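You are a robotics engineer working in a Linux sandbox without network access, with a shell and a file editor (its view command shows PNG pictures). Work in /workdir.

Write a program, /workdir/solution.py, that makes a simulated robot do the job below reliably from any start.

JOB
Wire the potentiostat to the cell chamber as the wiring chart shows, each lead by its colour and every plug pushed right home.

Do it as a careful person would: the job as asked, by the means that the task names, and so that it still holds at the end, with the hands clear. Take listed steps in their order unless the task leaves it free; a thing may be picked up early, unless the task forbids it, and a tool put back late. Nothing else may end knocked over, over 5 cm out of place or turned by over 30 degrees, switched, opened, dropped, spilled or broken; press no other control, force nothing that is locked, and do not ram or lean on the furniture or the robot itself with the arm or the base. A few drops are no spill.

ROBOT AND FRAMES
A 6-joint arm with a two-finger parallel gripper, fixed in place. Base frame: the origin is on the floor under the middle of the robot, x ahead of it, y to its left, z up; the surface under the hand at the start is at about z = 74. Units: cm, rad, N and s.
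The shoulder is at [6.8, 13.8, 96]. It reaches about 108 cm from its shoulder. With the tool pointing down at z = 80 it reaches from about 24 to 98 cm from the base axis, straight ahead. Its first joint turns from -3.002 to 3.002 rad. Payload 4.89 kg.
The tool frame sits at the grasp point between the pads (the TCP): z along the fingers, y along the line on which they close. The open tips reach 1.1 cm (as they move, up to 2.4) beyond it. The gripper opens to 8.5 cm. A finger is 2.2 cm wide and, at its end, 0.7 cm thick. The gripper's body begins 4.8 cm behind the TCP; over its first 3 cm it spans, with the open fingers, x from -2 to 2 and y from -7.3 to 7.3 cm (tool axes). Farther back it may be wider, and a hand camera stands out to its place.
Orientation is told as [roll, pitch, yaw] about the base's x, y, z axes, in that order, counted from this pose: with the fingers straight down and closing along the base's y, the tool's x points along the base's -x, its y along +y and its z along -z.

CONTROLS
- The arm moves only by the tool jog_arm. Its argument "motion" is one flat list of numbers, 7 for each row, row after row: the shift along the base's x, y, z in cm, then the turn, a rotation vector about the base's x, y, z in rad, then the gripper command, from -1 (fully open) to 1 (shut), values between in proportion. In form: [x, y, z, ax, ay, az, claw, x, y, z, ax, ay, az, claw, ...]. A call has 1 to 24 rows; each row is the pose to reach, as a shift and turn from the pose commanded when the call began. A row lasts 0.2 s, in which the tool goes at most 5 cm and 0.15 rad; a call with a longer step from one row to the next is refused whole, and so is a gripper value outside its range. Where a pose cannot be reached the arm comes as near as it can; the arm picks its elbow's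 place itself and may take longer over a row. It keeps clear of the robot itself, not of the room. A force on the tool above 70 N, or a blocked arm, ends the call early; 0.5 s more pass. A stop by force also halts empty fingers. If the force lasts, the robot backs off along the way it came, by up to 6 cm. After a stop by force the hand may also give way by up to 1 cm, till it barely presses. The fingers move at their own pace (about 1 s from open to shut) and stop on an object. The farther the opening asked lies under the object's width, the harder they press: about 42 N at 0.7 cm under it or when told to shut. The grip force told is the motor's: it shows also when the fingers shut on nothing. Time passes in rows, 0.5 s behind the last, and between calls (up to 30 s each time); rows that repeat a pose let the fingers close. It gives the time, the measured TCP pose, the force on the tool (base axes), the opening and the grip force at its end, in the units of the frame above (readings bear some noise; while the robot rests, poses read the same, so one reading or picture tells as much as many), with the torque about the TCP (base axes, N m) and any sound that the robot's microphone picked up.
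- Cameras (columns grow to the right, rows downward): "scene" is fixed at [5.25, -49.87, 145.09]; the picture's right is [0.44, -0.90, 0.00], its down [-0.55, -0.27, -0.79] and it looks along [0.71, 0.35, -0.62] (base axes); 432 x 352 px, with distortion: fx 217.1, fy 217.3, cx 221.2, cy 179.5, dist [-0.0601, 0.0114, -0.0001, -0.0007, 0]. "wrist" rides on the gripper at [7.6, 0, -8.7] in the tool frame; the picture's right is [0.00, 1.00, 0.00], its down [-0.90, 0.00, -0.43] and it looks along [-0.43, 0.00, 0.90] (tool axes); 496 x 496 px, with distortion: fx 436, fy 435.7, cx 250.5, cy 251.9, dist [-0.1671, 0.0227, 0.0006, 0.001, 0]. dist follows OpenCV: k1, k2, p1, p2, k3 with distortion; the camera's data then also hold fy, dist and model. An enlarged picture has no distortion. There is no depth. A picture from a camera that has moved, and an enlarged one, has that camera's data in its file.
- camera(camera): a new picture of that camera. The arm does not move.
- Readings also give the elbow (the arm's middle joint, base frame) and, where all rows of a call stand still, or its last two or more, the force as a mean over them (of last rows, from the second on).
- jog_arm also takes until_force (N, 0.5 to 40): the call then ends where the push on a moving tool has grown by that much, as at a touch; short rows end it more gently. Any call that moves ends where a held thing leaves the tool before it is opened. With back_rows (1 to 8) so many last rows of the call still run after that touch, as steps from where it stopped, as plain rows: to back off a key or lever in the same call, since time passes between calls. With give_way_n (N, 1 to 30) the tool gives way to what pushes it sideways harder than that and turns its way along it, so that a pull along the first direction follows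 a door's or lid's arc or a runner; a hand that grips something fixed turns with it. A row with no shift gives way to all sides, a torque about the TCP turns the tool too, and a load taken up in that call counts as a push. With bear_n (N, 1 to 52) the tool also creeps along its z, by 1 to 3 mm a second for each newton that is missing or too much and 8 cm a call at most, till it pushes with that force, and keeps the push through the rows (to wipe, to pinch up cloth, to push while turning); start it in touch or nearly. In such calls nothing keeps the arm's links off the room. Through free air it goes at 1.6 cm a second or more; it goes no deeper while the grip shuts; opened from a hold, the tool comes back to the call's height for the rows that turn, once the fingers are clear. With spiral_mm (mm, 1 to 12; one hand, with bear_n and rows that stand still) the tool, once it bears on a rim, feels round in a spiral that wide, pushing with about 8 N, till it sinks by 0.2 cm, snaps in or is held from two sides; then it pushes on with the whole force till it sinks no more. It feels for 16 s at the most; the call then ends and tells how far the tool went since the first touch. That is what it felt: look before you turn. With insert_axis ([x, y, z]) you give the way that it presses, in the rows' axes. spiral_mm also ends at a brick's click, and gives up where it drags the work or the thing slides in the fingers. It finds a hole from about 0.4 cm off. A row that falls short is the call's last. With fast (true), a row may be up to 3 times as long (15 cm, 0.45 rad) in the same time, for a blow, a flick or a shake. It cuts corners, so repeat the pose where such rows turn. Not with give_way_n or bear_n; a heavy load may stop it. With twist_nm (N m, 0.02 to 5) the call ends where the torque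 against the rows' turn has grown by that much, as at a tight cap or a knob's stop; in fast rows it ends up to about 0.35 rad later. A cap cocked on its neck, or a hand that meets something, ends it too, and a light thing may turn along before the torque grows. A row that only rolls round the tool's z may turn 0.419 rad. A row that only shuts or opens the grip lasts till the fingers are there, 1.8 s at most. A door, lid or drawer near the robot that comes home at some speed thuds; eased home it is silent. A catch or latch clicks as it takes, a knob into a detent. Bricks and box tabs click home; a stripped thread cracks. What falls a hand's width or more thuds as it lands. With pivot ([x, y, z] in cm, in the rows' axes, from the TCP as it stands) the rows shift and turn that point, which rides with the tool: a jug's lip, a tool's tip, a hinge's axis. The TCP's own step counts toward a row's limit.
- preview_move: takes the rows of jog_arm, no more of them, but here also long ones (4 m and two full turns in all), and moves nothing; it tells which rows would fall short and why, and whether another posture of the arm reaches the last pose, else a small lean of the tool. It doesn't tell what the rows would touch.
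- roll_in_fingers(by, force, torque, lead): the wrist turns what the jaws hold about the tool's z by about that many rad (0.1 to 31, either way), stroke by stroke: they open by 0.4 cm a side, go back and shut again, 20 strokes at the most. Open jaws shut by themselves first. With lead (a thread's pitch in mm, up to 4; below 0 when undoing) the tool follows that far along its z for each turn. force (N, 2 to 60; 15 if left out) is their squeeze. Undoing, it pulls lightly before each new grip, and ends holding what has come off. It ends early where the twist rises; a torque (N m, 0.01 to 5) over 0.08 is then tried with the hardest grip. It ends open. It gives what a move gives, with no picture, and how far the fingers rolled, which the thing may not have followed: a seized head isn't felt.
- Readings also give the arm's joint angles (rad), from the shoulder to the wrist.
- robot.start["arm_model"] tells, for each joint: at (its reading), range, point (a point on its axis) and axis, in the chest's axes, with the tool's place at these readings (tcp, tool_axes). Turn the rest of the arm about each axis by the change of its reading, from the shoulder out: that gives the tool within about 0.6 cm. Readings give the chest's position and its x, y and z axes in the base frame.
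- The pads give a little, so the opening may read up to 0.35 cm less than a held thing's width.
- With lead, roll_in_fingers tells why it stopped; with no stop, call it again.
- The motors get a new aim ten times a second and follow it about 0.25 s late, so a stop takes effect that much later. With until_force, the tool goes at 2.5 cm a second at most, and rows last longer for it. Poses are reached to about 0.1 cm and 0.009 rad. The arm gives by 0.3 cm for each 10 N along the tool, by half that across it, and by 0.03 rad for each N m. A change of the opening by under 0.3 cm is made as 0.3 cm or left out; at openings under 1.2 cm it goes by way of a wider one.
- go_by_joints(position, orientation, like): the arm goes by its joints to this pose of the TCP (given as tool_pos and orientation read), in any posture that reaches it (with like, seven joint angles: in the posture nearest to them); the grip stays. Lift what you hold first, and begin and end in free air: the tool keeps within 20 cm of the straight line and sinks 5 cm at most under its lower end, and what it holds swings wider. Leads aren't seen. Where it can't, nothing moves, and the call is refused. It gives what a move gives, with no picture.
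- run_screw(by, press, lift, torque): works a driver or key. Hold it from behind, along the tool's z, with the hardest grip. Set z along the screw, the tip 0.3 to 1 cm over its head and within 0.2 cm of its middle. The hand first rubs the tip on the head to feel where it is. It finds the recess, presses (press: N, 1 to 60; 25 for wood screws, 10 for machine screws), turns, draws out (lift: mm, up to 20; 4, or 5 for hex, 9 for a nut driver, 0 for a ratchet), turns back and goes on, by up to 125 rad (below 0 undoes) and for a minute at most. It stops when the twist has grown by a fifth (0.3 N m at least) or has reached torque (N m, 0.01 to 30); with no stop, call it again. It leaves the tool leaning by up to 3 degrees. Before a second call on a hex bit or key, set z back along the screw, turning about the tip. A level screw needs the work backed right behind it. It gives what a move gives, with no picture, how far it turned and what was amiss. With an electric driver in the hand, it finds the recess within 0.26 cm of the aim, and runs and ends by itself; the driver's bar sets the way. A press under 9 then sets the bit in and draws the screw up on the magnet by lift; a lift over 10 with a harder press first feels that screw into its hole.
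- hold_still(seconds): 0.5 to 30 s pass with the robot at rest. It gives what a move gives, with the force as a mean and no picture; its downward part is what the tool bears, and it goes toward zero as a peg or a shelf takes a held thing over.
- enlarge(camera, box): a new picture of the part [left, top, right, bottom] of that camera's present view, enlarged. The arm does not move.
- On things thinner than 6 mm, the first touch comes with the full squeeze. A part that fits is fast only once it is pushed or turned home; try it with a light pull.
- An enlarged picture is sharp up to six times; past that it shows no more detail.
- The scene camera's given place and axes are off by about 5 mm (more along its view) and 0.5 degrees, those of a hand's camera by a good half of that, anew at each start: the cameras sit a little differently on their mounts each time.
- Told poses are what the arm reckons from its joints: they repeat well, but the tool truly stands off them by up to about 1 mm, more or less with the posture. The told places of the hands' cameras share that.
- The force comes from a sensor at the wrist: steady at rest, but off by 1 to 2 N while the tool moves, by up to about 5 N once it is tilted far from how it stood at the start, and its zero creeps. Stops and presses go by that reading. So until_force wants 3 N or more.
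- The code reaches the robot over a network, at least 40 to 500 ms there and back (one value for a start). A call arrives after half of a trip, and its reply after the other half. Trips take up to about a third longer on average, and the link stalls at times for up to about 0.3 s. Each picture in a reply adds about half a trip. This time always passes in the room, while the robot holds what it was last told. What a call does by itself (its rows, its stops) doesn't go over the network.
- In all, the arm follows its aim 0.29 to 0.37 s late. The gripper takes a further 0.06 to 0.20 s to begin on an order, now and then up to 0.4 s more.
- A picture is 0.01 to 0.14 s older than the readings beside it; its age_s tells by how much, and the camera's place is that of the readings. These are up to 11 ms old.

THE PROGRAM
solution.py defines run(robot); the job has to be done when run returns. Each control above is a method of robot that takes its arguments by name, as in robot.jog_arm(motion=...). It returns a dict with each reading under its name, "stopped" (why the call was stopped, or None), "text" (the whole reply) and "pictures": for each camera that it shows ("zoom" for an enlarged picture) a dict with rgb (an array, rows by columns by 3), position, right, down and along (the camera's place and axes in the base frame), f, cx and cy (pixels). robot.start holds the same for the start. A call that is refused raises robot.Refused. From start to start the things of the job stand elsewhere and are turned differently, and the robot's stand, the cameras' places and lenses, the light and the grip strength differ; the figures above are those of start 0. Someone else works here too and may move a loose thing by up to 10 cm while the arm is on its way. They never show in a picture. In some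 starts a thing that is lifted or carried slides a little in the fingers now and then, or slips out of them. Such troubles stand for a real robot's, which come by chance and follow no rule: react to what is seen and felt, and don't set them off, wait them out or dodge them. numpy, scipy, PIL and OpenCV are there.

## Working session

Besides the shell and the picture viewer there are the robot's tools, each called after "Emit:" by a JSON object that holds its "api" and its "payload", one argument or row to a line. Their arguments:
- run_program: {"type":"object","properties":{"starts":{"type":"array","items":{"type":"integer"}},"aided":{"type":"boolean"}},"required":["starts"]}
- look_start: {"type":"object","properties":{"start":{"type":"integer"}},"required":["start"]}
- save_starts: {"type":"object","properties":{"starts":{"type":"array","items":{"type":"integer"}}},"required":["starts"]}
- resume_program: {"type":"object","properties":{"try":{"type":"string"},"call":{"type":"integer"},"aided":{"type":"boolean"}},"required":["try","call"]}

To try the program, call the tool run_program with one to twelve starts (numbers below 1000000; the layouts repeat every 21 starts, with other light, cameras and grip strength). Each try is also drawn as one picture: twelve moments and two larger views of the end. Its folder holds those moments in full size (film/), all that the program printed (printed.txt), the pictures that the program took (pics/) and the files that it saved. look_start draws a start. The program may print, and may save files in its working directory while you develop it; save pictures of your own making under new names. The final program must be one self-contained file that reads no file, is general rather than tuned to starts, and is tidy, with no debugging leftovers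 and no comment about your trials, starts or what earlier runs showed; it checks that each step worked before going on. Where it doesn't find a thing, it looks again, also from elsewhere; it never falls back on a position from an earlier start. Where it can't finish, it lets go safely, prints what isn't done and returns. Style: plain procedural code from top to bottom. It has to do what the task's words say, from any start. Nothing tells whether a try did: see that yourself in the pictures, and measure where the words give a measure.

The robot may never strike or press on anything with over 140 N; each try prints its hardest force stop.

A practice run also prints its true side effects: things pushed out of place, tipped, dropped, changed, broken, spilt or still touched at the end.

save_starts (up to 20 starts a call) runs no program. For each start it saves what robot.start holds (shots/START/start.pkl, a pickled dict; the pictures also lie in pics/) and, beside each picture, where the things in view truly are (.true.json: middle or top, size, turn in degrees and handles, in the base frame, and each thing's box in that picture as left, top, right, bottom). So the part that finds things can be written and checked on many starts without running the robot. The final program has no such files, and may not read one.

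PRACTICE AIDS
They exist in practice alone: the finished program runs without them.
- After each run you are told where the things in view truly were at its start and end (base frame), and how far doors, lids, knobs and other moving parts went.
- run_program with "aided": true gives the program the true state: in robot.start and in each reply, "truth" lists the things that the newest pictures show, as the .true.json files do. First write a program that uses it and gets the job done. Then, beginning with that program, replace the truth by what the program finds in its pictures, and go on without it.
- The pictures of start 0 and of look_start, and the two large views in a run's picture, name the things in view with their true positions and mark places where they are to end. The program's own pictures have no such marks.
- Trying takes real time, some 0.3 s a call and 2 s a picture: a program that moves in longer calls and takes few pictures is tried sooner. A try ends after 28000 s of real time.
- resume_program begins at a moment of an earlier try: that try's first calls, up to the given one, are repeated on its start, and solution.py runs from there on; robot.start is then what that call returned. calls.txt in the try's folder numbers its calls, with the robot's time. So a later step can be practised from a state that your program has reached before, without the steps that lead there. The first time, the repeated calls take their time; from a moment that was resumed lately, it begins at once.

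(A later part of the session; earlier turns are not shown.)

```bash
cd /workdir && sed -n 1,420p core.py
```

```text
"""Wire the potentiostat to the cell chamber with five banana leads.

Lengths are in cm, angles in rad, forces in N, places in the robot's base frame.
A box's pose is (x, y, yaw) of the middle of its front panel, yaw pointing into the box.
A plug's pose is (x, y, z, yaw, rise) of the front of its body, yaw and rise pointing along its pin.
"""
import itertools

import cv2
import numpy as np
from scipy import ndimage, optimize
from scipy.spatial.transform import Rotation

# The sockets of each panel from left to right, and the wiring chart.
LABELS = {'potentiostat': ('WE', 'WS', 'RE', 'CE', 'GND'), 'chamber': ('I-', 'V-', 'V+', 'I+', 'CASE')}
CHART = {'yellow': ('GND', 'CASE'), 'red': ('CE', 'I-'), 'white': ('RE', 'V-'),
         'blue': ('WS', 'V+'), 'green': ('WE', 'I+')}

# Boxes: depth, width and height; sockets in a box's own axes (inward, left, up).
BENCH = 74.0
BOX_SIZE = {'potentiostat': (12.0, 20.0, 7.3), 'chamber': (11.0, 20.0, 7.8)}
SOCKETS = np.array([[0.0, 3.6 * (2 - k), 3.0] for k in range(5)])
DISC_RADIUS, RING_RADIUS, HOLE_RADIUS = 1.0, 0.325, 0.25

# Plugs: lengths from the front of the body. Each row of the outline is a point on one side of it (along the
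# pin, sideways, toward the rim that shows foremost) and its normal (sideways, ahead), longer where it is less sure.
PIN, BODY, PLUG_END, PLUG_RADIUS = 1.8, 3.0, 4.5, 0.6
OUTLINE = np.array([[0.7, 0.19, 0, 1, 0], [1.0, 0.195, 0, 1, 0], [1.3, 0.19, 0, 1, 0.05], [1.56, 0.18, 0, 0.95, 0.3],
                    [1.73, 0.11, 0.03, 0.7, 0.7], [1.8, 0.03, 0.05, 0.2, 1],
                    [-0.08, 0.3, 0.55, 0.2, 2.5], [-0.08, 0.4, 0.5, 0.8, 2.3],
                    [-0.3, 0.6, 0, 2.5, 0], [-1.1, 0.6, 0, 2.5, 0], [-1.9, 0.6, 0, 2.5, 0], [-2.7, 0.6, 0, 2.5, 0],
                    [-3.21, 0.56, 0, 0.9, -0.45], [-3.42, 0.49, 0, 0.85, -0.5], [-3.7, 0.355, 0, 1, -0.1],
                    [-4.0, 0.317, 0, 1, -0.1], [-4.3, 0.282, 0, 1, -0.1], [-4.53, 0.23, 0, 0.3, -0.95]])

# Colours as logarithms: socket discs against their panel (R, G, B), leads against the bench (R/G, B/G).
DISC_COLOUR = {'potentiostat': np.array([[0.25, 1.1, 0.2], [0.0, 0.7, 1.25], [1.85, 1.7, 1.55],
                                         [1.6, 0.0, -0.25], [1.8, 1.5, -0.25]]),
               'chamber': np.full((5, 3), -1.3)}
TINT = {'red': (1.2, -0.18), 'green': (-0.54, -0.65), 'blue': (-0.36, 0.48), 'yellow': (0.25, -1.16),
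        'gold': (0.25, -0.6)}

# The hand: the fingertips' reach past the TCP, where the TCP is behind and above a plug's front, the openings.
FINGERTIP = 2.42
GRIP_BACK, GRIP_ABOVE = 2.0, 2.0
WIDE, AJAR, SHUT = 8.5, 2.5, 0.0

# Heights of the TCP for going about, for the overview and for a lead to hang free; how far a lead hangs down.
CARRY, OVERVIEW, HOIST = BENCH + 12.5, BENCH + 38, BENCH + 60
HANG = 52.0

# The arm: how near to its base it gets down to the bench, how far out it hoists, how far its wrist turns.
NEAREST, FARTHEST, WRIST_TURN = 33.3, 61.0, 3.02

# The pin's gap to the panel while it is aimed, and how deep it goes before it meets the socket's spring.
STAND_OFF, FREE_DEPTH = 1.8, 1.4

# How far a plug may seem to stand out in a picture: one that went in without a snap, one that gave none when pressed
# again either, one that snapped in, and one that snapped in and was also pressed again or snapped at that press.
UNHEARD, FLUSH, HEARD, FELT = -1.0, 0.06, 0.12, 0.27

UP = np.array([0.0, 0.0, 1.0])


# ---------------------------------------------------------------- geometry

def wrap(angle):
    return (angle + np.pi) % (2 * np.pi) - np.pi


def unit(vectors):
    return vectors / np.linalg.norm(vectors, axis=-1, keepdims=True)


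def level_axes(yaw):
    """Rows: ahead, left and up for a heading."""
    c, s = np.cos(yaw), np.sin(yaw)
    return np.array([[c, s, 0.0], [-s, c, 0.0], UP])


def tool_axes(orientation):
    """Columns: the tool's x, y and z."""
    return Rotation.from_euler('xyz', orientation).as_matrix() * [-1, 1, -1]


def place(poses, local):
    """Points given in the axes of things that stand on the bench at (x, y, yaw), in the base frame."""
    poses, local = np.asarray(poses, float), np.asarray(local, float)
    x, y, yaw = (poses[..., i].reshape(poses.shape[:-1] + (1,) * (local.ndim - 1)) for i in range(3))
    c, s = np.cos(yaw), np.sin(yaw)
    return np.stack(np.broadcast_arrays(x + c * local[..., 0] - s * local[..., 1],
                                        y + s * local[..., 0] + c * local[..., 1], BENCH + local[..., 2]), -1)


def in_axes_of(pose, points):
    """The inverse of place."""
    return (np.asarray(points) - [pose[0], pose[1], BENCH]) @ level_axes(pose[2]).T


def pin_axis(plugs):
    yaw, rise = plugs[..., 3], plugs[..., 4]
    return np.stack([np.cos(yaw) * np.cos(rise), np.sin(yaw) * np.cos(rise), np.sin(rise)], -1)


def lattice(*ranges):
    """All combinations of the given values, one in each row."""
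    return np.array(list(itertools.product(*ranges)), float)


def bench_grid(low, high, step, z):
    x, y = np.meshgrid(np.arange(low[0], high[0], step), np.arange(low[1], high[1], step), indexing='ij')
    return np.stack([x, y, np.full_like(x, z)], -1)


def climb(score, start, strides, halvings):
    """Pattern search for the highest score; each row of strides is one direction to search in."""
    moves = lattice(*[(0, -1, 1)] * len(strides)) @ np.asarray(strides, float)
    best = np.array(start, float)
    for _ in range(halvings):
        for _ in range(10):
            values = score(best + moves)
            pick = np.argmax(values)
            best = best + moves[pick]
            if pick == 0:
                break
        moves = moves / 2
    return best, values[pick]


# ---------------------------------------------------------------- pictures

def mounted(view, mount):
    """The view with its camera's told place and axes corrected by a shift and a turn in the camera's axes."""
    told = np.array([view['right'], view['down'], view['along']], float)
    return dict(view, at=np.array(view['position']) + mount[:3] @ told,
                axes=Rotation.from_rotvec(mount[3:]).as_matrix() @ told)


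def make_view(picture, mount):
    view = mounted(picture, mount)
    view['log'] = np.log(cv2.GaussianBlur(picture['rgb'].astype(np.float32), (0, 0), 0.7) + 8)
    return view


def project(view, points):
    seen = (np.asarray(points) - view['at']) @ view['axes'].T
    depth = np.maximum(seen[..., 2], 1e-3)
    x, y = seen[..., 0] / depth, seen[..., 1] / depth
    squared = np.minimum(x * x + y * y, 4)
    if 'dist' in view:
        k1, k2, p1, p2, k3 = view['dist']
        gain = 1 + squared * (k1 + squared * (k2 + squared * k3))
        x, y = (x * gain + 2 * p1 * x * y + p2 * (squared + 2 * x * x),
                y * gain + p1 * (squared + 2 * y * y) + 2 * p2 * x * y)
    pixels = np.stack([view['f'] * x + view['cx'], view.get('fy', view['f']) * y + view['cy']], -1)
    return np.where(((seen[..., 2] < 1) | (squared > 1.2))[..., None], -1e3, pixels)


def sample(view, points):
    """The log colours seen at the points, and whether they lie in the picture."""
    pixels = project(view, points).astype(np.float32)
    count = pixels.size // 2
    block = np.resize(pixels, (count // 1024 + 1, 1024, 2))
    colours = cv2.remap(view['log'], block, None, cv2.INTER_LINEAR, borderMode=cv2.BORDER_REPLICATE)
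    inside = ((pixels >= 0) & (pixels <= np.array(view['log'].shape[1::-1]) - 1)).all(-1)
    return colours.reshape(-1, 3)[:count].reshape(pixels.shape[:-1] + (3,)), inside


def hidden_by(view, points, origin, axes, low, high):
    """Whether a block, given by its bounds in its own axes, stands between the camera and the points."""
    eye = (view['at'] - origin) @ axes.T
    rays = (points - view['at']) @ axes.T + 1e-9
    first, second = (np.array(low) - eye) / rays, (np.array(high) - eye) / rays
    enter, leave = np.minimum(first, second).max(-1), np.maximum(first, second).min(-1)
    return (enter < leave) & (enter < 1) & (leave > 0)


def contrast(view, points, normals, spans):
    """How strongly the colour changes across each point along its normal, as a mean over several spans."""
    total = 0
    for span in spans:
        inner, inner_seen = sample(view, points - span * normals)
        outer, outer_seen = sample(view, points + span * normals)
        change = inner - outer
        change = change - 0.6 * change.mean(-1, keepdims=True)
        total = total + np.tanh(np.linalg.norm(change, axis=-1) / 0.6) * (inner_seen & outer_seen)
    return total / len(spans)


# ---------------------------------------------------------------- seeing the boxes

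def socket_match(view, name, poses):
    """For each pose of a box, how much each of its five sockets looks like one, from 0 to 1."""
    offsets = np.array([[0, 0.62, 0], [0, -0.62, 0], [0, 0, 0.6], [0, 0, -0.6],
                        [0, 1.6, 0], [0, -1.6, 0], [0, 1.2, -1.2], [0, -1.2, -1.2]])
    colours, seen = sample(view, place(poses, SOCKETS[:, None] + offsets))
    disc, panel = colours[..., :4, :], colours[..., 4:, :]
    change, wanted = disc.mean(-2) - panel.mean(-2), unit(DISC_COLOUR[name])
    along = (change * wanted).sum(-1)
    astray = np.linalg.norm(change - along[..., None] * wanted, axis=-1)
    uneven = np.linalg.norm(disc.std(-2), axis=-1) + np.linalg.norm(panel.std(-2), axis=-1)
    scale = 0.35 * np.linalg.norm(DISC_COLOUR[name], axis=1) + 0.65 * np.abs(along)
    return np.clip((along - astray - uneven) / scale, 0, 1) * seen.all(-1)


def find_panel(views, name, low, high):
    """The pose of a box whose panel lies within the bounds, and the match of each of its sockets."""
    grid = bench_grid(low, high, 0.2, BENCH + SOCKETS[0, 2])
    guesses = [np.zeros(3)]
    for view in views:
        colours, seen = sample(view, grid)
        blob = cv2.GaussianBlur(colours, (0, 0), 3) - cv2.GaussianBlur(colours, (0, 0), 7)
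        blob = np.linalg.norm(blob, axis=-1) * seen
        peaks = (blob == ndimage.maximum_filter(blob, 7)) & (blob > 0.1)
        spots = grid[peaks][np.argsort(-blob[peaks])[:250]]
        if len(spots):
            poses = np.concatenate([np.c_[spots[:, :2] - left * level_axes(yaw)[1, :2], np.full(len(spots), yaw)]
                                    for yaw in np.radians(np.arange(-60, 61, 3)) for left in SOCKETS[:, 1]])
            guesses += list(poses[np.argsort(-socket_match(view, name, poses).sum(-1))[:25]])
    nudges = lattice(np.linspace(-0.4, 0.4, 5), np.linspace(-0.4, 0.4, 5), (-0.025, 0, 0.025))
    poses = (np.array(guesses)[:, None] + nudges).reshape(-1, 3)
    matches = np.max([socket_match(view, name, poses) for view in views], 0)
    best = np.argmax(matches.sum(-1))
    return poses[best], matches[best]


def find_socket(view, centre, yaw, reach):
    """The middle of the socket near centre in a panel's plane, and how clearly its hole shows."""
    _, left, _ = level_axes(yaw)
    turns = np.linspace(0, 2 * np.pi, 24, endpoint=False)[:, None]
    spokes = np.cos(turns) * left + np.sin(turns) * UP
    span = max(0.05, 1.3 * np.linalg.norm(centre - view['at']) / view['f'])

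    def hole(middles):
        dark, seen = sample(view, middles[:, None] + (HOLE_RADIUS - span) * spokes)
        light, _ = sample(view, middles[:, None] + (HOLE_RADIUS + RING_RADIUS) / 2 * spokes)
        return (np.tanh((light - dark).mean(-1)) * seen).mean(-1)

    def score(middles):
        rim = contrast(view, middles[:, None] + DISC_RADIUS * spokes, spokes, (span, 2 * span))
        return rim.mean(-1) + hole(middles)

    steps = np.arange(-reach, reach + 0.01, 0.06)
    guesses = centre + lattice(steps, steps) @ [left, UP]
    middle, _ = climb(score, guesses[np.argmax(score(guesses))], [0.03 * left, 0.03 * UP], 3)
    return middle, hole(middle[None])[0]


def adjust(sightings, boxes):
    """The camera mount's error and the boxes' poses that best explain the sockets seen from several sides."""
    names = list(boxes)

    def misfit(values):
        errors = [values[:3] / 0.3, values[3:6] / 0.006]
        for view, name, index, pixel in sightings:
            pose = values[6 + 3 * names.index(name):][:3]
            errors.append((project(mounted(view, values[:6]), place(pose, SOCKETS[index])) - pixel) / 0.7)
        return np.concatenate(errors)

    start = np.concatenate([np.zeros(6)] + [boxes[name] for name in names])
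    values = optimize.least_squares(misfit, start, loss='soft_l1', x_scale='jac').x
    return values[:6], {name: values[6 + 3 * i:][:3] for i, name in enumerate(names)}


def lettering(view, poses):
    """The brightness over the lettered strip above the sockets, scaled for correlation, for each pose of a box."""
    colours, seen = sample(view, place(poses, lattice([0], np.arange(-9.4, 9.5, 0.2), np.arange(4.2, 6.9, 0.2))))
    light = colours.mean(-1)
    light = (light - (light * seen).sum(-1, keepdims=True) / (seen.sum(-1, keepdims=True) + 1e-9)) * seen
    return light / (np.linalg.norm(light, axis=-1, keepdims=True) + 1e-9)


def follow_box(view, face, pose, reach):
    """The pose within reach of the given one at which a box's known lettering shows, and its correlation."""
    def best_near(guesses):
        return max((climb(lambda poses: lettering(view, poses) @ face, guess, np.diag([0.1, 0.1, 0.015]), 4)
                    for guess in guesses), key=lambda fit: fit[1])

    steps = np.arange(-reach, reach + 0.01, 0.3)
    guesses = pose + lattice(steps, steps, np.arange(-reach, reach + 0.01, 0.9) / 15)
    parts = np.array_split(guesses, len(guesses) // 300 + 1)
    pose, _ = best_near(guesses[np.argsort(-np.concatenate([lettering(view, part) @ face for part in parts]))[:5]])
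    # The labels look much alike, so a match may be off by whole sockets.
    return best_near(np.c_[place(pose, SOCKETS)[:, :2], np.full(len(SOCKETS), pose[2])])


def find_bench_edge(views, front):
    """The x at which the bench's colour ends, looking back from the boxes' front."""
    grid = bench_grid((front - 45, -15), (front - 3, 50), 0.25, BENCH)
    colours, seen = (np.concatenate(part, 1) for part in zip(*[sample(view, grid) for view in views]))
    rows = seen.sum(1) > 40
    tints = np.array([np.median(row[mask] - row[mask].mean(-1, keepdims=True), 0)
                      for row, mask in zip(colours[rows], seen[rows])])
    foreign = np.linalg.norm(tints - np.median(tints[-20:], 0), axis=1) > 0.09
    xs = grid[rows, 0, 0]
    return xs[foreign].max() if foreign.any() else xs.min()


# ---------------------------------------------------------------- seeing the plugs

def map_bench(job, view, low, high, step=0.1, height=PLUG_RADIUS):
    """A plan of part of the bench that tells for each colour how much each spot shows it, from 0 to 1."""
    grid = bench_grid(low, high, step, BENCH + height)
    colours, seen = sample(view, grid)
    for name, pose in job['boxes'].items():
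        depth, width, height = BOX_SIZE[name]
        seen &= ~hidden_by(view, grid, place(pose, [0, 0, 0]), level_axes(pose[2]),
                           (0, -width / 2 - 0.2, 0), (depth + 0.2, width / 2 + 0.2, height + 0.1))
    for side in (-1, 1):
        seen &= ~hidden_by(view, grid, view['tcp'], view['tool'].T * [[1], [side], [1]],
                           (-3, view['opening'] / 2 - 0.1, -6), (1.3, 8, FINGERTIP))
    top = seen & (grid[..., 0] > job['edge'] + 0.5)
    plan = {'grid': grid, 'step': step, 'seen': seen}
    if top.sum() < 200:
        return dict(plan, **{name: np.zeros(seen.shape) for name in list(TINT) + ['white']})
    colours = colours - np.median(colours[top], 0)
    tint = colours[..., [0, 2]] - colours[..., 1:2]
    for name, wanted in TINT.items():
        along, astray = tint @ wanted, np.abs(tint @ [wanted[1], -wanted[0]])
        plan[name] = np.clip(((along - astray) / np.dot(wanted, wanted) - 0.15) / 0.45, 0, 1) * seen
    light = np.clip(128 + 80 * colours.mean(-1) * top, 0, 255).astype(np.uint8)
    lighter = (light.astype(float) - cv2.medianBlur(light, int(2.5 / step) * 2 + 1)) / 80
    paleness = np.clip((0.45 - np.linalg.norm(tint - [0.12, -0.08], axis=-1)) / 0.2, 0, 1)
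    plan['white'] = np.clip((lighter - 0.1) / 0.25, 0, 1) * paleness * seen
    return plan


def read_plan(plan, layer, poses, along, across):
    """The mean of a layer of the plan over a patch of spots, for each pose (x, y, yaw)."""
    spots = place(poses, lattice(along, across, [0]))[..., :2]
    cells = (spots - plan['grid'][0, 0, :2]) / plan['step']
    return ndimage.map_coordinates(layer, np.moveaxis(cells, -1, 0), order=1).mean(-1)


def plug_match(plan, colour, poses):
    """How much the plan shows a plug of that colour at each pose (x, y, yaw); 1 is perfect."""
    own, body = plan[colour], np.linspace(-2.7, -0.3, 5)
    return (0.6 * read_plan(plan, own, poses, body, (-0.38, 0, 0.38))
            - 0.4 * read_plan(plan, own, poses, body, (-1.05, 1.05))
            + 0.2 * read_plan(plan, own, poses, (-3.4, -3.9, -4.4, -4.8), [0])
            - 0.2 * read_plan(plan, own, poses, (-3.9, -4.4), (-0.65, 0.65))
            - 0.3 * read_plan(plan, own, poses, (0.5, 1.0), (-0.5, 0.5))
            - 0.2 * read_plan(plan, own, poses, (2.3, 2.7, 3.1), [0])
            + 0.2 * read_plan(plan, plan['gold'] - own * (colour != 'yellow'), poses, (0.6, 1.0, 1.4), [0]))


def spot_plugs(plan, colour):
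    """The plugs of one colour on the plan as (match, pose), the clearest first."""
    blob = cv2.GaussianBlur(plan[colour].astype(np.float32), (0, 0), 0.5 / plan['step'])
    peaks = (blob == ndimage.maximum_filter(blob, int(1.5 / plan['step']))) & (blob > 0.4)
    ways = lattice(np.arange(0, 2 * np.pi, 0.13), np.arange(0.3, 2.8, 0.3))
    fronts = np.c_[ways[:, 1] * np.cos(ways[:, 0]), ways[:, 1] * np.sin(ways[:, 0]), ways[:, 0]]
    found = []
    for x, y, _ in plan['grid'][peaks][np.argsort(-blob[peaks])[:12]]:
        guesses = fronts + [x, y, 0]
        pose, match = climb(lambda poses: plug_match(plan, colour, poses),
                            guesses[np.argmax(plug_match(plan, colour, guesses))], np.diag([0.1, 0.1, 0.06]), 2)
        found.append((match, np.array([pose[0], pose[1], BENCH + PLUG_RADIUS, wrap(pose[2]), 0.0])))
    kept = []
    for match, plug in sorted(found, key=lambda entry: -entry[0]):
        if match > 0.55 and all(np.linalg.norm(middle_of(plug) - middle_of(other)) > 1.1 for _, other in kept):
            kept.append((match, plug))
    return kept


def middle_of(plug):
    return plug[:3] - BODY / 2 * pin_axis(plug)


def outline_match(view, plugs):
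    """For each plug pose, how well the outlines of pin, body and tail lie on edges in the picture."""
    axis = pin_axis(plugs)[:, None]
    front = plugs[:, None, :3]
    ray = unit(front - 1.3 * axis - view['at'])
    side = unit(np.cross(axis, ray))
    ahead = np.cross(ray, side)
    rim = np.cross(side, axis) * -np.sign((axis * ray).sum(-1, keepdims=True))
    shape = np.concatenate([OUTLINE, OUTLINE * [1, -1, 1, -1, 1]])
    points = front + shape[:, :1] * axis + shape[:, 1:2] * side + shape[:, 2:3] * rim
    normals = shape[:, 3:4] * side + shape[:, 4:] * ahead
    pixel = np.linalg.norm(plugs[0, :3] - view['at']) / view['f']
    return contrast(view, points, normals, (1.5 * pixel, max(0.06, 2.2 * pixel), 0.15)).mean(-1)


def fit_plug(views, plug, firmness):
    """The plug's pose refined on its outline, and the match; firmness holds its height and rise near the given."""
    def score(plugs):
        lifted = plugs[:, 2] - GRIP_BACK * np.sin(plugs[:, 4] - plug[4]) - plug[2]
        doubt = 0.3 * (lifted / 0.1) ** 2 + np.log1p(((plugs[:, 4] - plug[4]) / 0.01) ** 2)
        return np.mean([outline_match(view, plugs) for view in views], 0) - firmness * doubt

    ahead, left, _ = level_axes(plug[3])
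    ray = unit(middle_of(plug) - views[-1]['at'])
    strides = [[*ahead * 0.12, 0, 0], [*left * 0.12, 0, 0], [*ray * 0.2, 0, 0],
               [*left * 0.06, 0.04, 0], [*UP * 0.08, 0, 0.04]]
    return climb(score, plug, strides, 4)


def right_way_round(view, plug):
    """Of a plug and its reverse, the one whose outline fits the view better, and the match."""
    reverse = np.r_[plug[:3] - (BODY + 0.2) * pin_axis(plug), wrap(plug[3] + np.pi), 0]
    return max((fit_plug([view], way, 0.01) for way in (plug, reverse)), key=lambda fit: fit[1])


def locate_plug(views, plug):
    """The pose and match of a plug spotted in the last view, which may lie either way round, raised or tilted."""
    ray = unit(middle_of(plug) - views[-1]['at'])
    way, tilt, nearer, along = lattice((1, -1), np.arange(-1, 1.01, 0.1), np.arange(0, 3, 0.4),
                                       np.arange(-1.2, 1.25, 0.15)).T[..., None]
    axis = unit(way * pin_axis(plug) + tilt * ray)
    fronts = middle_of(plug) - nearer * ray + (along + BODY / 2) * axis
    plugs = np.c_[fronts, np.arctan2(axis[:, 1], axis[:, 0]), np.arcsin(axis[:, 2])]
    plugs = plugs[fronts[:, 2] + np.minimum(PIN * axis[:, 2] + 0.4, -BODY * axis[:, 2]) > BENCH + 0.2]
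    matches = sum(outline_match(view, plugs) for view in views)
    return max((fit_plug(views, guess, 0.0005) for guess in plugs[np.argsort(-matches)[:5]]), key=lambda fit: fit[1])
# ---------------------------------------------------------------- the arm and its camera

def hand_pose(job):
    """The TCP's (x, y, z, roll, pitch, yaw), with the yaw counted as the wrist is wound."""
    pose = np.r_[job['now']['tool_pos'], job['now']['orientation']]
    joints = job['now']['joint angles']
```

Emit:
{"api": "run_program", "payload": {
  "starts": [20,59,47,50,52,60,61,46,63,64,65,66],
  "aided": false
}}

```text
start 20: the program ran to its end; ended at 766 s after 322 calls; force stops 0; side effects: none; picture: runs/018_start20/film.png
truly, at the start (base frame, cm): yellow lead middle [59.8, 72.1, 74.2]; blue lead middle [57.3, 59.0, 74.2]; red lead middle [59.9, 30.0, 74.2]; red plug middle [46.3, 37.2, 74.6], turned -110.0 degrees; red plug middle [44.8, 33.0, 74.6], turned -110.0 degrees; white lead middle [51.1, -12.1, 74.2]; white plug middle [36.3, -7.5, 74.6], turned -98.0 degrees; white plug middle [36.0, -11.9, 74.6], turned -98.0 degrees; green lead middle [60.2, -17.0, 74.3]; green plug middle [47.5, -25.5, 74.6], turned -53.0 degrees; green plug middle [49.4, -27.7, 74.6], turned -49.0 degrees; potentiostat middle [62.4, 26.1, 77.6], turned -95.0 degrees; cell chamber middle [61.4, 3.6, 77.9], turned -94.0 degrees; wiring chart middle [86.4, 21.7, 90.2], turned -92.0 degrees
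truly, at the end (base frame, cm): yellow lead middle [42.6, 8.9, 74.9]; yellow plug middle [55.0, 19.5, 77.0], turned 85.0 degrees; yellow plug middle [54.6, -3.1, 77.0], turned 85.0 degrees; blue lead middle [42.2, 17.1, 76.0]; blue plug middle [55.2, 4.1, 77.0], turned 86.0 degrees; blue plug middle [56.0, 30.3, 77.0], turned -95.0 degrees; red lead middle [40.7, 17.9, 75.0]; red plug middle [55.7, 11.2, 77.0], turned 86.0 degrees; red plug middle [55.3, 23.1, 77.0], turned 85.0 degrees; white lead middle [41.7, 18.1, 75.6]; white plug middle [55.7, 26.7, 77.0], turned 85.0 degrees; white plug middle [55.4, 7.6, 77.0], turned 61.0 degrees; green lead middle [43.6, 18.0, 75.7]; green plug middle [54.9, 0.5, 77.0], turned 86.0 degrees; cell chamber middle [61.4, 3.6, 77.9], turned -94.0 degrees; potentiostat middle [62.4, 26.1, 77.6], turned -95.0 degrees
Done: all ten plugs are home.

start 59: the program ran to its end; ended at 727 s after 332 calls; force stops 0; side effects: none; picture: runs/018_start59/film.png
truly, at the start (base frame, cm): yellow lead middle [71.1, 67.8, 74.2]; yellow plug middle [56.3, 72.0, 74.6], turned -97.0 degrees; yellow plug middle [55.7, 67.6, 74.6], turned -97.0 degrees; blue lead middle [56.0, 53.7, 74.2]; blue plug middle [42.9, 61.7, 74.6], turned -114.0 degrees; blue plug middle [41.2, 57.7, 74.6], turned -114.0 degrees; red lead middle [64.6, 43.6, 74.2]; red plug middle [49.5, 46.8, 74.6], turned -94.0 degrees; red plug middle [49.2, 42.4, 74.6], turned -94.0 degrees; white plug middle [53.1, 4.1, 74.6], turned -84.0 degrees; white plug middle [53.5, -0.3, 74.6], turned -84.0 degrees; green lead middle [61.8, -14.2, 74.2]; green plug middle [48.3, -21.5, 74.6], turned -54.0 degrees; green plug middle [50.9, -25.0, 74.6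], turned -54.0 degrees; potentiostat middle [67.6, 32.1, 77.6], turned -74.0 degrees
truly, at the end (base frame, cm): yellow lead middle [48.3, 10.2, 76.0]; yellow plug middle [60.9, 1.5, 77.0], turned 92.0 degrees; yellow plug middle [63.1, 22.9, 77.0], turned -61.0 degrees; blue lead middle [46.3, 18.4, 75.9]; blue plug middle [57.9, 32.4, 77.0], turned -61.0 degrees; blue plug middle [60.7, 8.7, 77.0], turned 92.0 degrees; red lead middle [47.9, 22.5, 75.1]; red plug middle [60.5, 15.9, 77.0], turned 92.0 degrees; red plug middle [61.3, 26.1, 77.0], turned -61.0 degrees; white lead middle [49.5, 15.1, 77.3]; white plug middle [59.6, 29.2, 77.0], turned 119.0 degrees; white plug middle [60.6, 12.3, 77.0], turned 83.0 degrees; green lead middle [45.8, 18.1, 75.2]; green plug middle [60.8, 5.1, 77.0], turned 92.0 degrees; green plug middle [56.1, 35.5, 77.0], turned 119.0 degrees; cell chamber middle [67.0, 8.8, 77.9], turned -88.0 degrees
Done: all ten plugs are home.

start 47: the program ran to its end; ended at 813 s after 382 calls; force stops 0; side effects: none; picture: runs/018_start47/film.png
truly, at the start (base frame, cm): yellow lead middle [79.0, 55.1, 74.2]; yellow plug middle [63.6, 54.5, 74.6], turned -80.0 degrees; yellow plug middle [64.4, 50.2, 74.6], turned -80.0 degrees; blue lead middle [62.2, 48.7, 74.2]; blue plug middle [46.9, 48.4, 74.6], turned -55.0 degrees; blue plug middle [49.5, 44.9, 74.6], turned -55.0 degrees; red lead middle [72.3, 35.6, 74.2]; red plug middle [57.6, 33.2, 74.6], turned -82.0 degrees; red plug middle [58.2, 28.9, 74.6], turned -82.0 degrees; white lead middle [60.1, -14.1, 74.6]; white plug middle [51.9, -4.7, 74.6], turned -66.0 degrees; white plug middle [53.7, -8.7, 74.6], turned -66.0 degrees; green lead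 middle [62.8, -14.5, 74.2]; green plug middle [47.7, -17.5, 74.6], turned -70.0 degrees; green plug middle [49.2, -21.6, 74.6], turned -70.0 degrees
truly, at the end (base frame, cm): yellow lead middle [51.2, 3.0, 78.9]; yellow plug middle [57.6, -7.5, 77.0], turned 69.0 degrees; yellow plug middle [64.8, 13.3, 77.0], turned 93.0 degrees; blue lead middle [49.8, 15.9, 75.5]; blue plug middle [60.2, -0.8, 77.0], turned 69.0 degrees; blue plug middle [64.1, 24.1, 77.0], turned 94.0 degrees; red lead middle [50.1, 8.3, 75.6]; red plug middle [62.7, 5.9, 77.0], turned 70.0 degrees; red plug middle [64.6, 16.9, 77.0], turned -86.0 degrees; white lead middle [52.1, 8.6, 75.5]; white plug middle [64.4, 20.5, 77.0], turned 94.0 degrees; white plug middle [61.4, 2.6, 77.0], turned -111.0 degrees; green lead middle [48.8, 13.6, 75.6]; green plug middle [58.9, -4.2, 77.0], turned 115.0 degrees; green plug middle [63.9, 27.7, 77.0], turned 94.0 degrees; cell chamber middle [66.1, -3.0, 77.9], turned -111.0 degrees
Done: all ten plugs are home.

start 50: the program ran to its end; ended at 754 s after 330 calls; force stops 0; side effects: none; picture: runs/018_start50/film.png
truly, at the start (base frame, cm): yellow lead middle [68.7, 40.7, 74.2]; yellow plug middle [57.1, 50.9, 74.6], turned -123.0 degrees; yellow plug middle [54.7, 47.3, 74.6], turned -123.0 degrees; blue lead middle [51.0, 35.1, 74.2]; blue plug middle [39.1, 44.8, 74.6], turned -121.0 degrees; blue plug middle [36.9, 41.0, 74.6], turned -121.0 degrees; red lead middle [70.0, 28.2, 74.2]; red plug middle [54.8, 25.9, 74.6], turned -73.0 degrees; red plug middle [56.0, 21.7, 74.7], turned -72.0 degrees; white lead middle [51.7, -5.9, 74.2]; white plug middle [37.1, -10.7, 74.6], turned -64.0 degrees;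 white plug middle [39.0, -14.6, 74.6], turned -64.0 degrees; green lead middle [53.6, -30.8, 74.2]; green plug middle [41.8, -21.0, 74.6], turned -122.0 degrees; green plug middle [39.5, -24.7, 74.6], turned -122.0 degrees; cell chamber middle [64.8, -6.9, 77.9], turned -94.0 degrees
truly, at the end (base frame, cm): yellow lead middle [46.4, 0.1, 76.4]; yellow plug middle [58.0, -13.6, 77.0], turned 85.0 degrees; yellow plug middle [61.7, 11.6, 77.0], turned -100.0 degrees; blue lead middle [48.4, 9.0, 76.5]; blue plug middle [58.6, -6.4, 77.0], turned 86.0 degrees; blue plug middle [63.5, 22.2, 77.0], turned -100.0 degrees; red lead middle [48.8, 10.4, 75.7]; red plug middle [62.3, 15.1, 77.0], turned 80.0 degrees; red plug middle [59.1, 0.8, 77.0], turned 86.0 degrees; white lead middle [47.0, 10.3, 75.2]; white plug middle [58.8, -2.8, 77.0], turned 85.0 degrees; white plug middle [62.9, 18.7, 77.0], turned 80.0 degrees; green lead middle [50.7, 10.2, 76.6]; green plug middle [64.2, 25.7, 77.0], turned 80.0 degrees; green plug middle [58.3, -10.0, 77.0], turned -94.0 degrees; cell chamber middle [64.8, -6.9, 77.9], turned -94.0 degrees
Done: all ten plugs are home.

start 52: the program ran to its end; ended at 841 s after 353 calls; force stops 0; side effects: none; picture: runs/018_start52/film.png
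truly, at the start (base frame, cm): yellow lead middle [73.2, 60.0, 74.2]; yellow plug middle [59.0, 65.8, 74.6], turned -104.0 degrees; blue lead middle [63.3, 45.9, 74.2]; blue plug middle [48.3, 49.2, 74.6], turned -94.0 degrees; blue plug middle [47.9, 44.8, 74.6], turned -94.0 degrees; red lead middle [68.0, 30.0, 74.2]; red plug middle [53.3, 34.4, 74.6], turned -98.0 degrees; red plug middle [52.6, 30.0, 74.6], turned -98.0 degrees; white lead middle [62.7, -22.4, 74.2]; white plug middle [48.6, -16.2, 74.6], turned -106.0 degrees; white plug middle [47.5, -20.5, 74.6], turned -105.0 degrees; green lead middle [70.2, -25.2, 74.4]; green plug middle [55.2, -29.3, 74.6], turned -67.0 degrees; green plug middle [57.6, -33.5, 74.6], turned -68.0 degrees
truly, at the end (base frame, cm): yellow lead middle [46.5, 0.7, 75.8]; yellow plug middle [58.5, -9.9, 77.0], turned 76.0 degrees; yellow plug middle [61.8, 11.6, 77.0], turned -66.0 degrees; blue lead middle [45.3, 7.0, 75.6]; blue plug middle [60.2, -2.9, 77.0], turned 76.0 degrees; blue plug middle [57.5, 21.5, 77.0], turned 82.0 degrees; red lead middle [50.1, 8.5, 76.5]; red plug middle [62.0, 4.0, 77.0], turned 76.0 degrees; red plug middle [60.4, 14.9, 77.0], turned 114.0 degrees; white lead middle [49.4, 8.8, 76.3]; white plug middle [58.9, 18.2, 77.0], turned 114.0 degrees; white plug middle [61.1, 0.6, 77.0], turned -104.0 degrees; green lead middle [44.9, 8.6, 75.5]; green plug middle [59.3, -6.4, 77.0], turned 76.0 degrees; cell chamber middle [66.3, -4.5, 77.9], turned -104.0 degrees; wiring chart middle [87.8, 2.5, 90.2], turned -81.0 degrees
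Done: all ten plugs are home.

start 60: the program ran to its end; ended at 815 s after 400 calls; force stops 0; side effects: none; picture: runs/018_start60/film.png
truly, at the start (base frame, cm): yellow lead middle [73.8, 57.4, 74.4]; yellow plug middle [61.6, 66.8, 74.6], turned -116.0 degrees; yellow plug middle [59.2, 62.6, 74.6], turned -117.0 degrees; blue lead middle [75.7, 58.4, 74.3]; blue plug middle [60.8, 57.1, 74.6], turned -83.0 degrees; blue plug middle [61.1, 53.0, 74.6], turned -83.0 degrees; red lead middle [78.6, 51.1, 74.4]; red plug middle [64.1, 48.5, 74.6], turned -70.0 degrees; red plug middle [64.3, 43.9, 74.6], turned -69.0 degrees; white lead middle [63.4, -0.4, 74.2]; white plug middle [48.0, -0.2, 74.6], turned -83.0 degrees; white plug middle [48.6, -4.6, 74.6], turned -83.0 degrees; green lead middle [79.3, -23.4, 74.2]; green plug middle [64.3, -20.2, 74.6], turned -94.0 degrees; green plug middle [64.0, -24.6, 74.6], turned -94.0 degrees; cell chamber middle [60.2, 17.6, 77.9], turned -96.0 degrees
truly, at the end (base frame, cm): yellow lead middle [48.9, 17.5, 75.6]; yellow plug middle [67.7, 23.3, 77.0], turned -102.0 degrees; yellow plug middle [52.4, 2.6, 77.0], turned 84.0 degrees; blue lead middle [48.4, 25.0, 75.9]; blue plug middle [67.7, 34.1, 77.0], turned 90.0 degrees; blue plug middle [53.1, 9.8, 77.0], turned 84.0 degrees; red lead middle [40.5, 17.4, 59.7]; red plug middle [53.9, 16.9, 77.0], turned 84.0 degrees; white lead middle [47.9, 25.6, 74.8]; white plug middle [67.7, 30.5, 77.0], turned 90.0 degrees; white plug middle [53.5, 13.3, 77.0], turned -96.0 degrees; green lead middle [50.1, 23.5, 76.5]; green plug middle [67.7, 37.7, 77.0], turned 90.0 degrees; green plug middle [52.8, 6.2, 77.0], turned 84.0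 degrees; cell chamber middle [59.4, 9.1, 77.9], turned -96.0 degrees
Not done: the red lead is not in the potentiostat

start 61: the program ran to its end; ended at 846 s after 360 calls; force stops 0; side effects: none; picture: runs/018_start61/film.png
truly, at the start (base frame, cm): yellow lead middle [62.7, 58.1, 74.3]; yellow plug middle [47.6, 60.7, 74.6], turned -106.0 degrees; blue lead middle [63.3, 57.3, 74.4]; blue plug middle [50.6, 52.5, 74.6], turned -52.0 degrees; blue plug middle [49.7, 47.8, 74.6], turned -55.0 degrees; red lead middle [52.9, 27.8, 74.2]; red plug middle [38.2, 32.4, 74.6], turned -99.0 degrees; red plug middle [37.5, 28.1, 74.6], turned -99.0 degrees; white lead middle [46.0, -12.6, 74.2]; white plug middle [30.9, -9.8, 74.6], turned -92.0 degrees; white plug middle [30.7, -14.2, 74.6], turned -92.0 degrees; green lead middle [50.0, -28.1, 74.2]; green plug middle [38.1, -18.4, 74.6], turned -121.0 degrees; green plug middle [35.8, -22.1, 74.6], turned -121.0 degrees; potentiostat middle [61.6, 26.8, 77.6], turned -78.0 degrees
truly, at the end (base frame, cm): yellow lead middle [42.6, 8.1, 75.0]; yellow plug middle [56.4, 18.4, 77.0], turned 102.0 degrees; yellow plug middle [53.4, -3.4, 77.0], turned 88.0 degrees; blue lead middle [40.7, 14.6, 76.7]; blue plug middle [54.3, 29.0, 77.0], turned 102.0 degrees; blue plug middle [53.6, 3.8, 77.0], turned -92.0 degrees; red lead middle [40.0, 16.7, 74.9]; red plug middle [53.8, 11.0, 77.0], turned 88.0 degrees; red plug middle [55.7, 21.9, 77.0], turned 102.0 degrees; white lead middle [41.1, 16.8, 75.1]; white plug middle [55.0, 25.4, 77.0], turned 102.0 degrees; white plug middle [53.7, 7.4, 77.0], turned 88.0 degrees; green lead middle [41.5, 15.7, 75.8]; green plug middle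 [53.5, 0.2, 77.0], turned -92.0 degrees; cell chamber middle [59.9, 3.6, 77.9], turned -92.0 degrees; potentiostat middle [61.6, 26.8, 77.6], turned -78.0 degrees
Done: all ten plugs are home.

start 46: the program ran to its end; ended at 724 s after 326 calls; force stops 0; side effects: none; picture: runs/018_start46/film.png
truly, at the start (base frame, cm): yellow lead middle [60.5, 60.8, 74.2]; yellow plug middle [47.3, 68.6, 74.6], turned -112.0 degrees; yellow plug middle [45.6, 64.6, 74.6], turned -112.0 degrees; blue lead middle [48.7, 54.0, 74.2]; blue plug middle [35.2, 60.8, 74.6], turned -104.0 degrees; blue plug middle [33.5, 56.8, 74.6], turned -107.0 degrees; red lead middle [48.7, 48.5, 74.4]; red plug middle [33.4, 50.1, 74.6], turned -87.0 degrees; red plug middle [33.7, 45.5, 74.6], turned -83.0 degrees; white lead middle [47.1, -6.7, 74.2]; white plug middle [32.4, -2.4, 74.6], turned -98.0 degrees; white plug middle [31.8, -6.7, 74.6], turned -98.0 degrees; green lead middle [62.5, -27.6, 74.2]; green plug middle [51.5, -17.0, 74.6], turned -126.0 degrees; green plug middle [48.9, -20.5, 74.6], turned -126.0 degrees; potentiostat middle [54.6, 30.9, 77.6], turned -84.0 degrees
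truly, at the end (base frame, cm): yellow lead middle [32.8, 12.7, 75.8]; yellow plug middle [45.1, 0.9, 77.0], turned 73.0 degrees; yellow plug middle [48.6, 23.1, 77.0], turned -84.0 degrees; blue lead middle [33.7, 21.0, 75.3]; blue plug middle [47.2, 7.8, 77.0], turned 73.0 degrees; blue plug middle [47.5, 33.8, 77.0], turned 96.0 degrees; red lead middle [34.0, 20.5, 75.1]; red plug middle [49.3, 14.7, 77.0], turned 73.0 degrees; red plug middle [48.2, 26.7, 77.0], turned 96.0 degrees; white lead middle [33.7, 21.3, 75.3]; white plug middle [47.8, 30.2, 77.0], turned 96.0 degrees; white plug middle [48.2, 11.3, 77.0], turned -107.0 degrees; green lead middle [34.2, 21.8, 75.4]; green plug middle [46.1, 4.4, 77.0], turned 73.0 degrees; green plug middle [47.1, 37.4, 77.0], turned 96.0 degrees; cell chamber middle [53.2, 6.0, 77.9], turned -107.0 degrees
Done: all ten plugs are home.

start 63: the program ran to its end; ended at 798 s after 362 calls; force stops 0; side effects: none; picture: runs/018_start63/film.png
truly, at the start (base frame, cm): yellow lead middle [58.1, 58.0, 74.2]; yellow plug middle [43.6, 52.7, 74.6], turned -62.0 degrees; yellow plug middle [45.7, 48.9, 74.6], turned -62.0 degrees; blue lead middle [67.9, 44.0, 74.2]; blue plug middle [52.6, 44.1, 74.6], turned -82.0 degrees; blue plug middle [53.2, 39.7, 74.6], turned -82.0 degrees; red lead middle [66.1, 26.7, 74.2]; red plug middle [51.8, 24.0, 74.6], turned -85.0 degrees; red plug middle [52.2, 19.6, 74.6], turned -85.0 degrees; white lead middle [66.7, -26.7, 74.3]; white plug middle [55.2, -16.5, 74.6], turned -124.0 degrees; white plug middle [52.9, -20.2, 74.6], turned -122.0 degrees; green lead middle [69.9, -23.4, 74.4]; green plug middle [56.7, -31.4, 74.6], turned -50.0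 degrees; green plug middle [59.7, -34.7, 74.6], turned -48.0 degrees
truly, at the end (base frame, cm): yellow lead middle [52.5, -0.6, 75.0]; yellow plug middle [67.3, 9.1, 77.0], turned 95.0 degrees; yellow plug middle [61.7, -13.6, 77.0], turned 82.0 degrees; blue lead middle [51.3, 6.3, 77.2]; blue plug middle [62.6, -6.4, 77.0], turned 83.0 degrees; blue plug middle [66.4, 19.9, 77.0], turned -85.0 degrees; red lead middle [50.7, 5.8, 76.1]; red plug middle [63.6, 0.7, 77.0], turned 83.0 degrees; red plug middle [67.0, 12.7, 77.0], turned -85.0 degrees; white lead middle [50.7, 8.4, 75.2]; white plug middle [63.1, -2.8, 77.0], turned 82.0 degrees; white plug middle [66.7, 16.3, 77.0], turned 95.0 degrees; green lead middle [52.5, 7.9, 76.4]; green plug middle [62.2, -10.0, 77.0], turned -97.0 degrees; cell chamber middle [68.9, -7.2, 77.9], turned -97.0 degrees; potentiostat middle [73.4, 16.9, 77.6], turned -85.0 degrees
Done: all ten plugs are home.

start 64: the program ran to its end; ended at 744 s after 319 calls; force stops 0; side effects: none; picture: runs/018_start64/film.png
truly, at the start (base frame, cm): yellow lead middle [71.6, 54.7, 74.2]; yellow plug middle [59.3, 63.9, 74.6], turned -118.0 degrees; yellow plug middle [57.2, 60.0, 74.6], turned -118.0 degrees; blue lead middle [64.5, 48.9, 74.2]; blue plug middle [49.8, 53.4, 74.6], turned -99.0 degrees; blue plug middle [49.1, 49.0, 74.6], turned -99.0 degrees; red lead middle [70.8, 32.0, 74.2]; red plug middle [55.4, 33.0, 74.6], turned -85.0 degrees; red plug middle [55.8, 28.6, 74.6], turned -85.0 degrees; white lead middle [66.0, -20.7, 74.2]; white plug middle [55.6, -9.4, 74.6], turned -129.0 degrees; white plug middle [52.8, -12.8, 74.6], turned -129.0 degrees; green lead middle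 [55.1, -2.5, 74.2]; green plug middle [41.7, -10.1, 74.6], turned -52.0 degrees; green plug middle [44.4, -13.6, 74.6], turned -52.0 degrees; potentiostat middle [70.4, 27.3, 77.6], turned -76.0 degrees
truly, at the end (base frame, cm): yellow lead middle [51.2, 6.5, 76.2]; yellow plug middle [64.5, -3.5, 77.0], turned 81.0 degrees; yellow plug middle [65.6, 18.7, 77.0], turned -75.0 degrees; blue lead middle [50.8, 14.3, 76.0]; blue plug middle [65.7, 3.6, 77.0], turned 81.0 degrees; blue plug middle [62.9, 29.2, 77.0], turned -76.0 degrees; red lead middle [51.3, 14.6, 75.2]; red plug middle [66.8, 10.7, 77.0], turned 81.0 degrees; red plug middle [64.7, 22.2, 77.0], turned 104.0 degrees; white lead middle [50.8, 15.1, 75.2]; white plug middle [63.8, 25.7, 77.0], turned 104.0 degrees; white plug middle [66.2, 7.2, 77.0], turned -99.0 degrees; green lead middle [51.1, 15.8, 75.5]; green plug middle [65.1, 0.1, 77.0], turned 81.0 degrees; green plug middle [62.0, 32.6, 77.0], turned 104.0 degrees; cell chamber middle [71.9, 2.6, 77.9], turned -99.0 degrees
Done: all ten plugs are home.

start 65: the program ran to its end; ended at 759 s after 331 calls; force stops 0; side effects: none; picture: runs/018_start65/film.png
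truly, at the start (base frame, cm): yellow lead middle [67.6, 59.4, 74.2]; yellow plug middle [52.9, 64.4, 74.6], turned -102.0 degrees; yellow plug middle [52.3, 60.0, 74.6], turned -95.0 degrees; blue lead middle [68.7, 54.2, 74.4]; blue plug middle [53.7, 51.1, 74.6], turned -70.0 degrees; blue plug middle [55.2, 46.9, 74.6], turned -66.0 degrees; red lead middle [57.9, 30.8, 74.2]; red plug middle [43.4, 36.0, 74.6], turned -101.0 degrees; red plug middle [42.6, 31.7, 74.6], turned -101.0 degrees; white lead middle [60.2, -17.6, 74.4]; white plug middle [47.2, -9.6, 74.6], turned -113.0 degrees; white plug middle [45.5, -13.4, 74.6], turned -113.0 degrees; green lead middle [60.4, -18.5, 74.3]; green plug middle [46.0, -23.7, 74.6], turned -62.0 degrees; green plug middle [48.0, -27.6, 74.6], turned -68.0 degrees
truly, at the end (base frame, cm): yellow lead middle [47.8, 10.0, 75.0]; yellow plug middle [63.1, 18.6, 77.0], turned 96.0 degrees; yellow plug middle [57.0, -3.2, 77.0], turned 72.0 degrees; blue lead middle [48.6, 17.6, 75.7]; blue plug middle [62.1, 29.4, 77.0], turned 96.0 degrees; blue plug middle [59.1, 3.6, 77.0], turned 73.0 degrees; red lead middle [47.4, 16.2, 75.5]; red plug middle [61.3, 10.5, 77.0], turned 73.0 degrees; red plug middle [62.8, 22.2, 77.0], turned -83.0 degrees; white lead middle [47.2, 17.5, 75.4]; white plug middle [62.3, 25.8, 77.0], turned 96.0 degrees; white plug middle [60.2, 7.1, 77.0], turned -107.0 degrees; green lead middle [47.8, 17.7, 76.3]; green plug middle [61.7, 33.0, 77.0], turned 96.0 degrees; green plug middle [58.1, 0.2, 77.0], turned -107.0 degrees; cell chamber middle [65.2, 1.8, 77.9], turned -107.0 degrees
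Done: all ten plugs are home.

start 66: the program ran to its end; ended at 790 s after 339 calls; force stops 0; side effects: none; picture: runs/018_start66/film.png
truly, at the start (base frame, cm): yellow lead middle [69.8, 50.0, 74.3]; blue lead middle [68.6, 45.6, 74.3]; red lead middle [65.1, 21.9, 74.2]; red plug middle [53.5, 32.0, 74.6], turned -123.0 degrees; red plug middle [51.1, 28.3, 74.6], turned -123.0 degrees; white lead middle [63.8, -18.1, 74.2]; white plug middle [52.1, -8.2, 74.6], turned -122.0 degrees; white plug middle [49.7, -11.9, 74.6], turned -122.0 degrees; green lead middle [67.5, -35.7, 74.2]; green plug middle [55.0, -26.8, 74.6], turned -117.0 degrees; green plug middle [52.9, -30.7, 74.6], turned -117.0 degrees; cell chamber middle [74.9, -2.0, 77.9], turned -89.0 degrees; potentiostat middle [78.3, 21.2, 77.6], turned -90.0 degrees
truly, at the end (base frame, cm): yellow lead middle [56.3, 3.1, 75.6]; yellow plug middle [68.8, -9.4, 77.0], turned 91.0 degrees; yellow plug middle [71.6, 13.9, 77.0], turned -90.0 degrees; blue lead middle [57.0, 11.2, 75.5]; blue plug middle [68.6, -2.2, 77.0], turned 89.0 degrees; blue plug middle [71.6, 24.7, 77.0], turned 90.0 degrees; red lead middle [55.3, 11.3, 75.5]; red plug middle [68.4, 5.0, 77.0], turned 91.0 degrees; red plug middle [71.6, 17.5, 77.0], turned -89.0 degrees; white lead middle [56.0, 12.1, 75.5]; white plug middle [71.6, 21.1, 77.0], turned 90.0 degrees; white plug middle [68.5, 1.4, 77.0], turned -89.0 degrees; green lead middle [59.0, 11.7, 76.0]; green plug middle [68.7, -5.8, 77.0], turned 91.0 degrees; cell chamber middle [74.9, -2.0, 77.9], turned -89.0 degrees; potentiostat middle [78.4, 21.2, 77.6], turned -90.0 degrees
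Done: all ten plugs are home.
```

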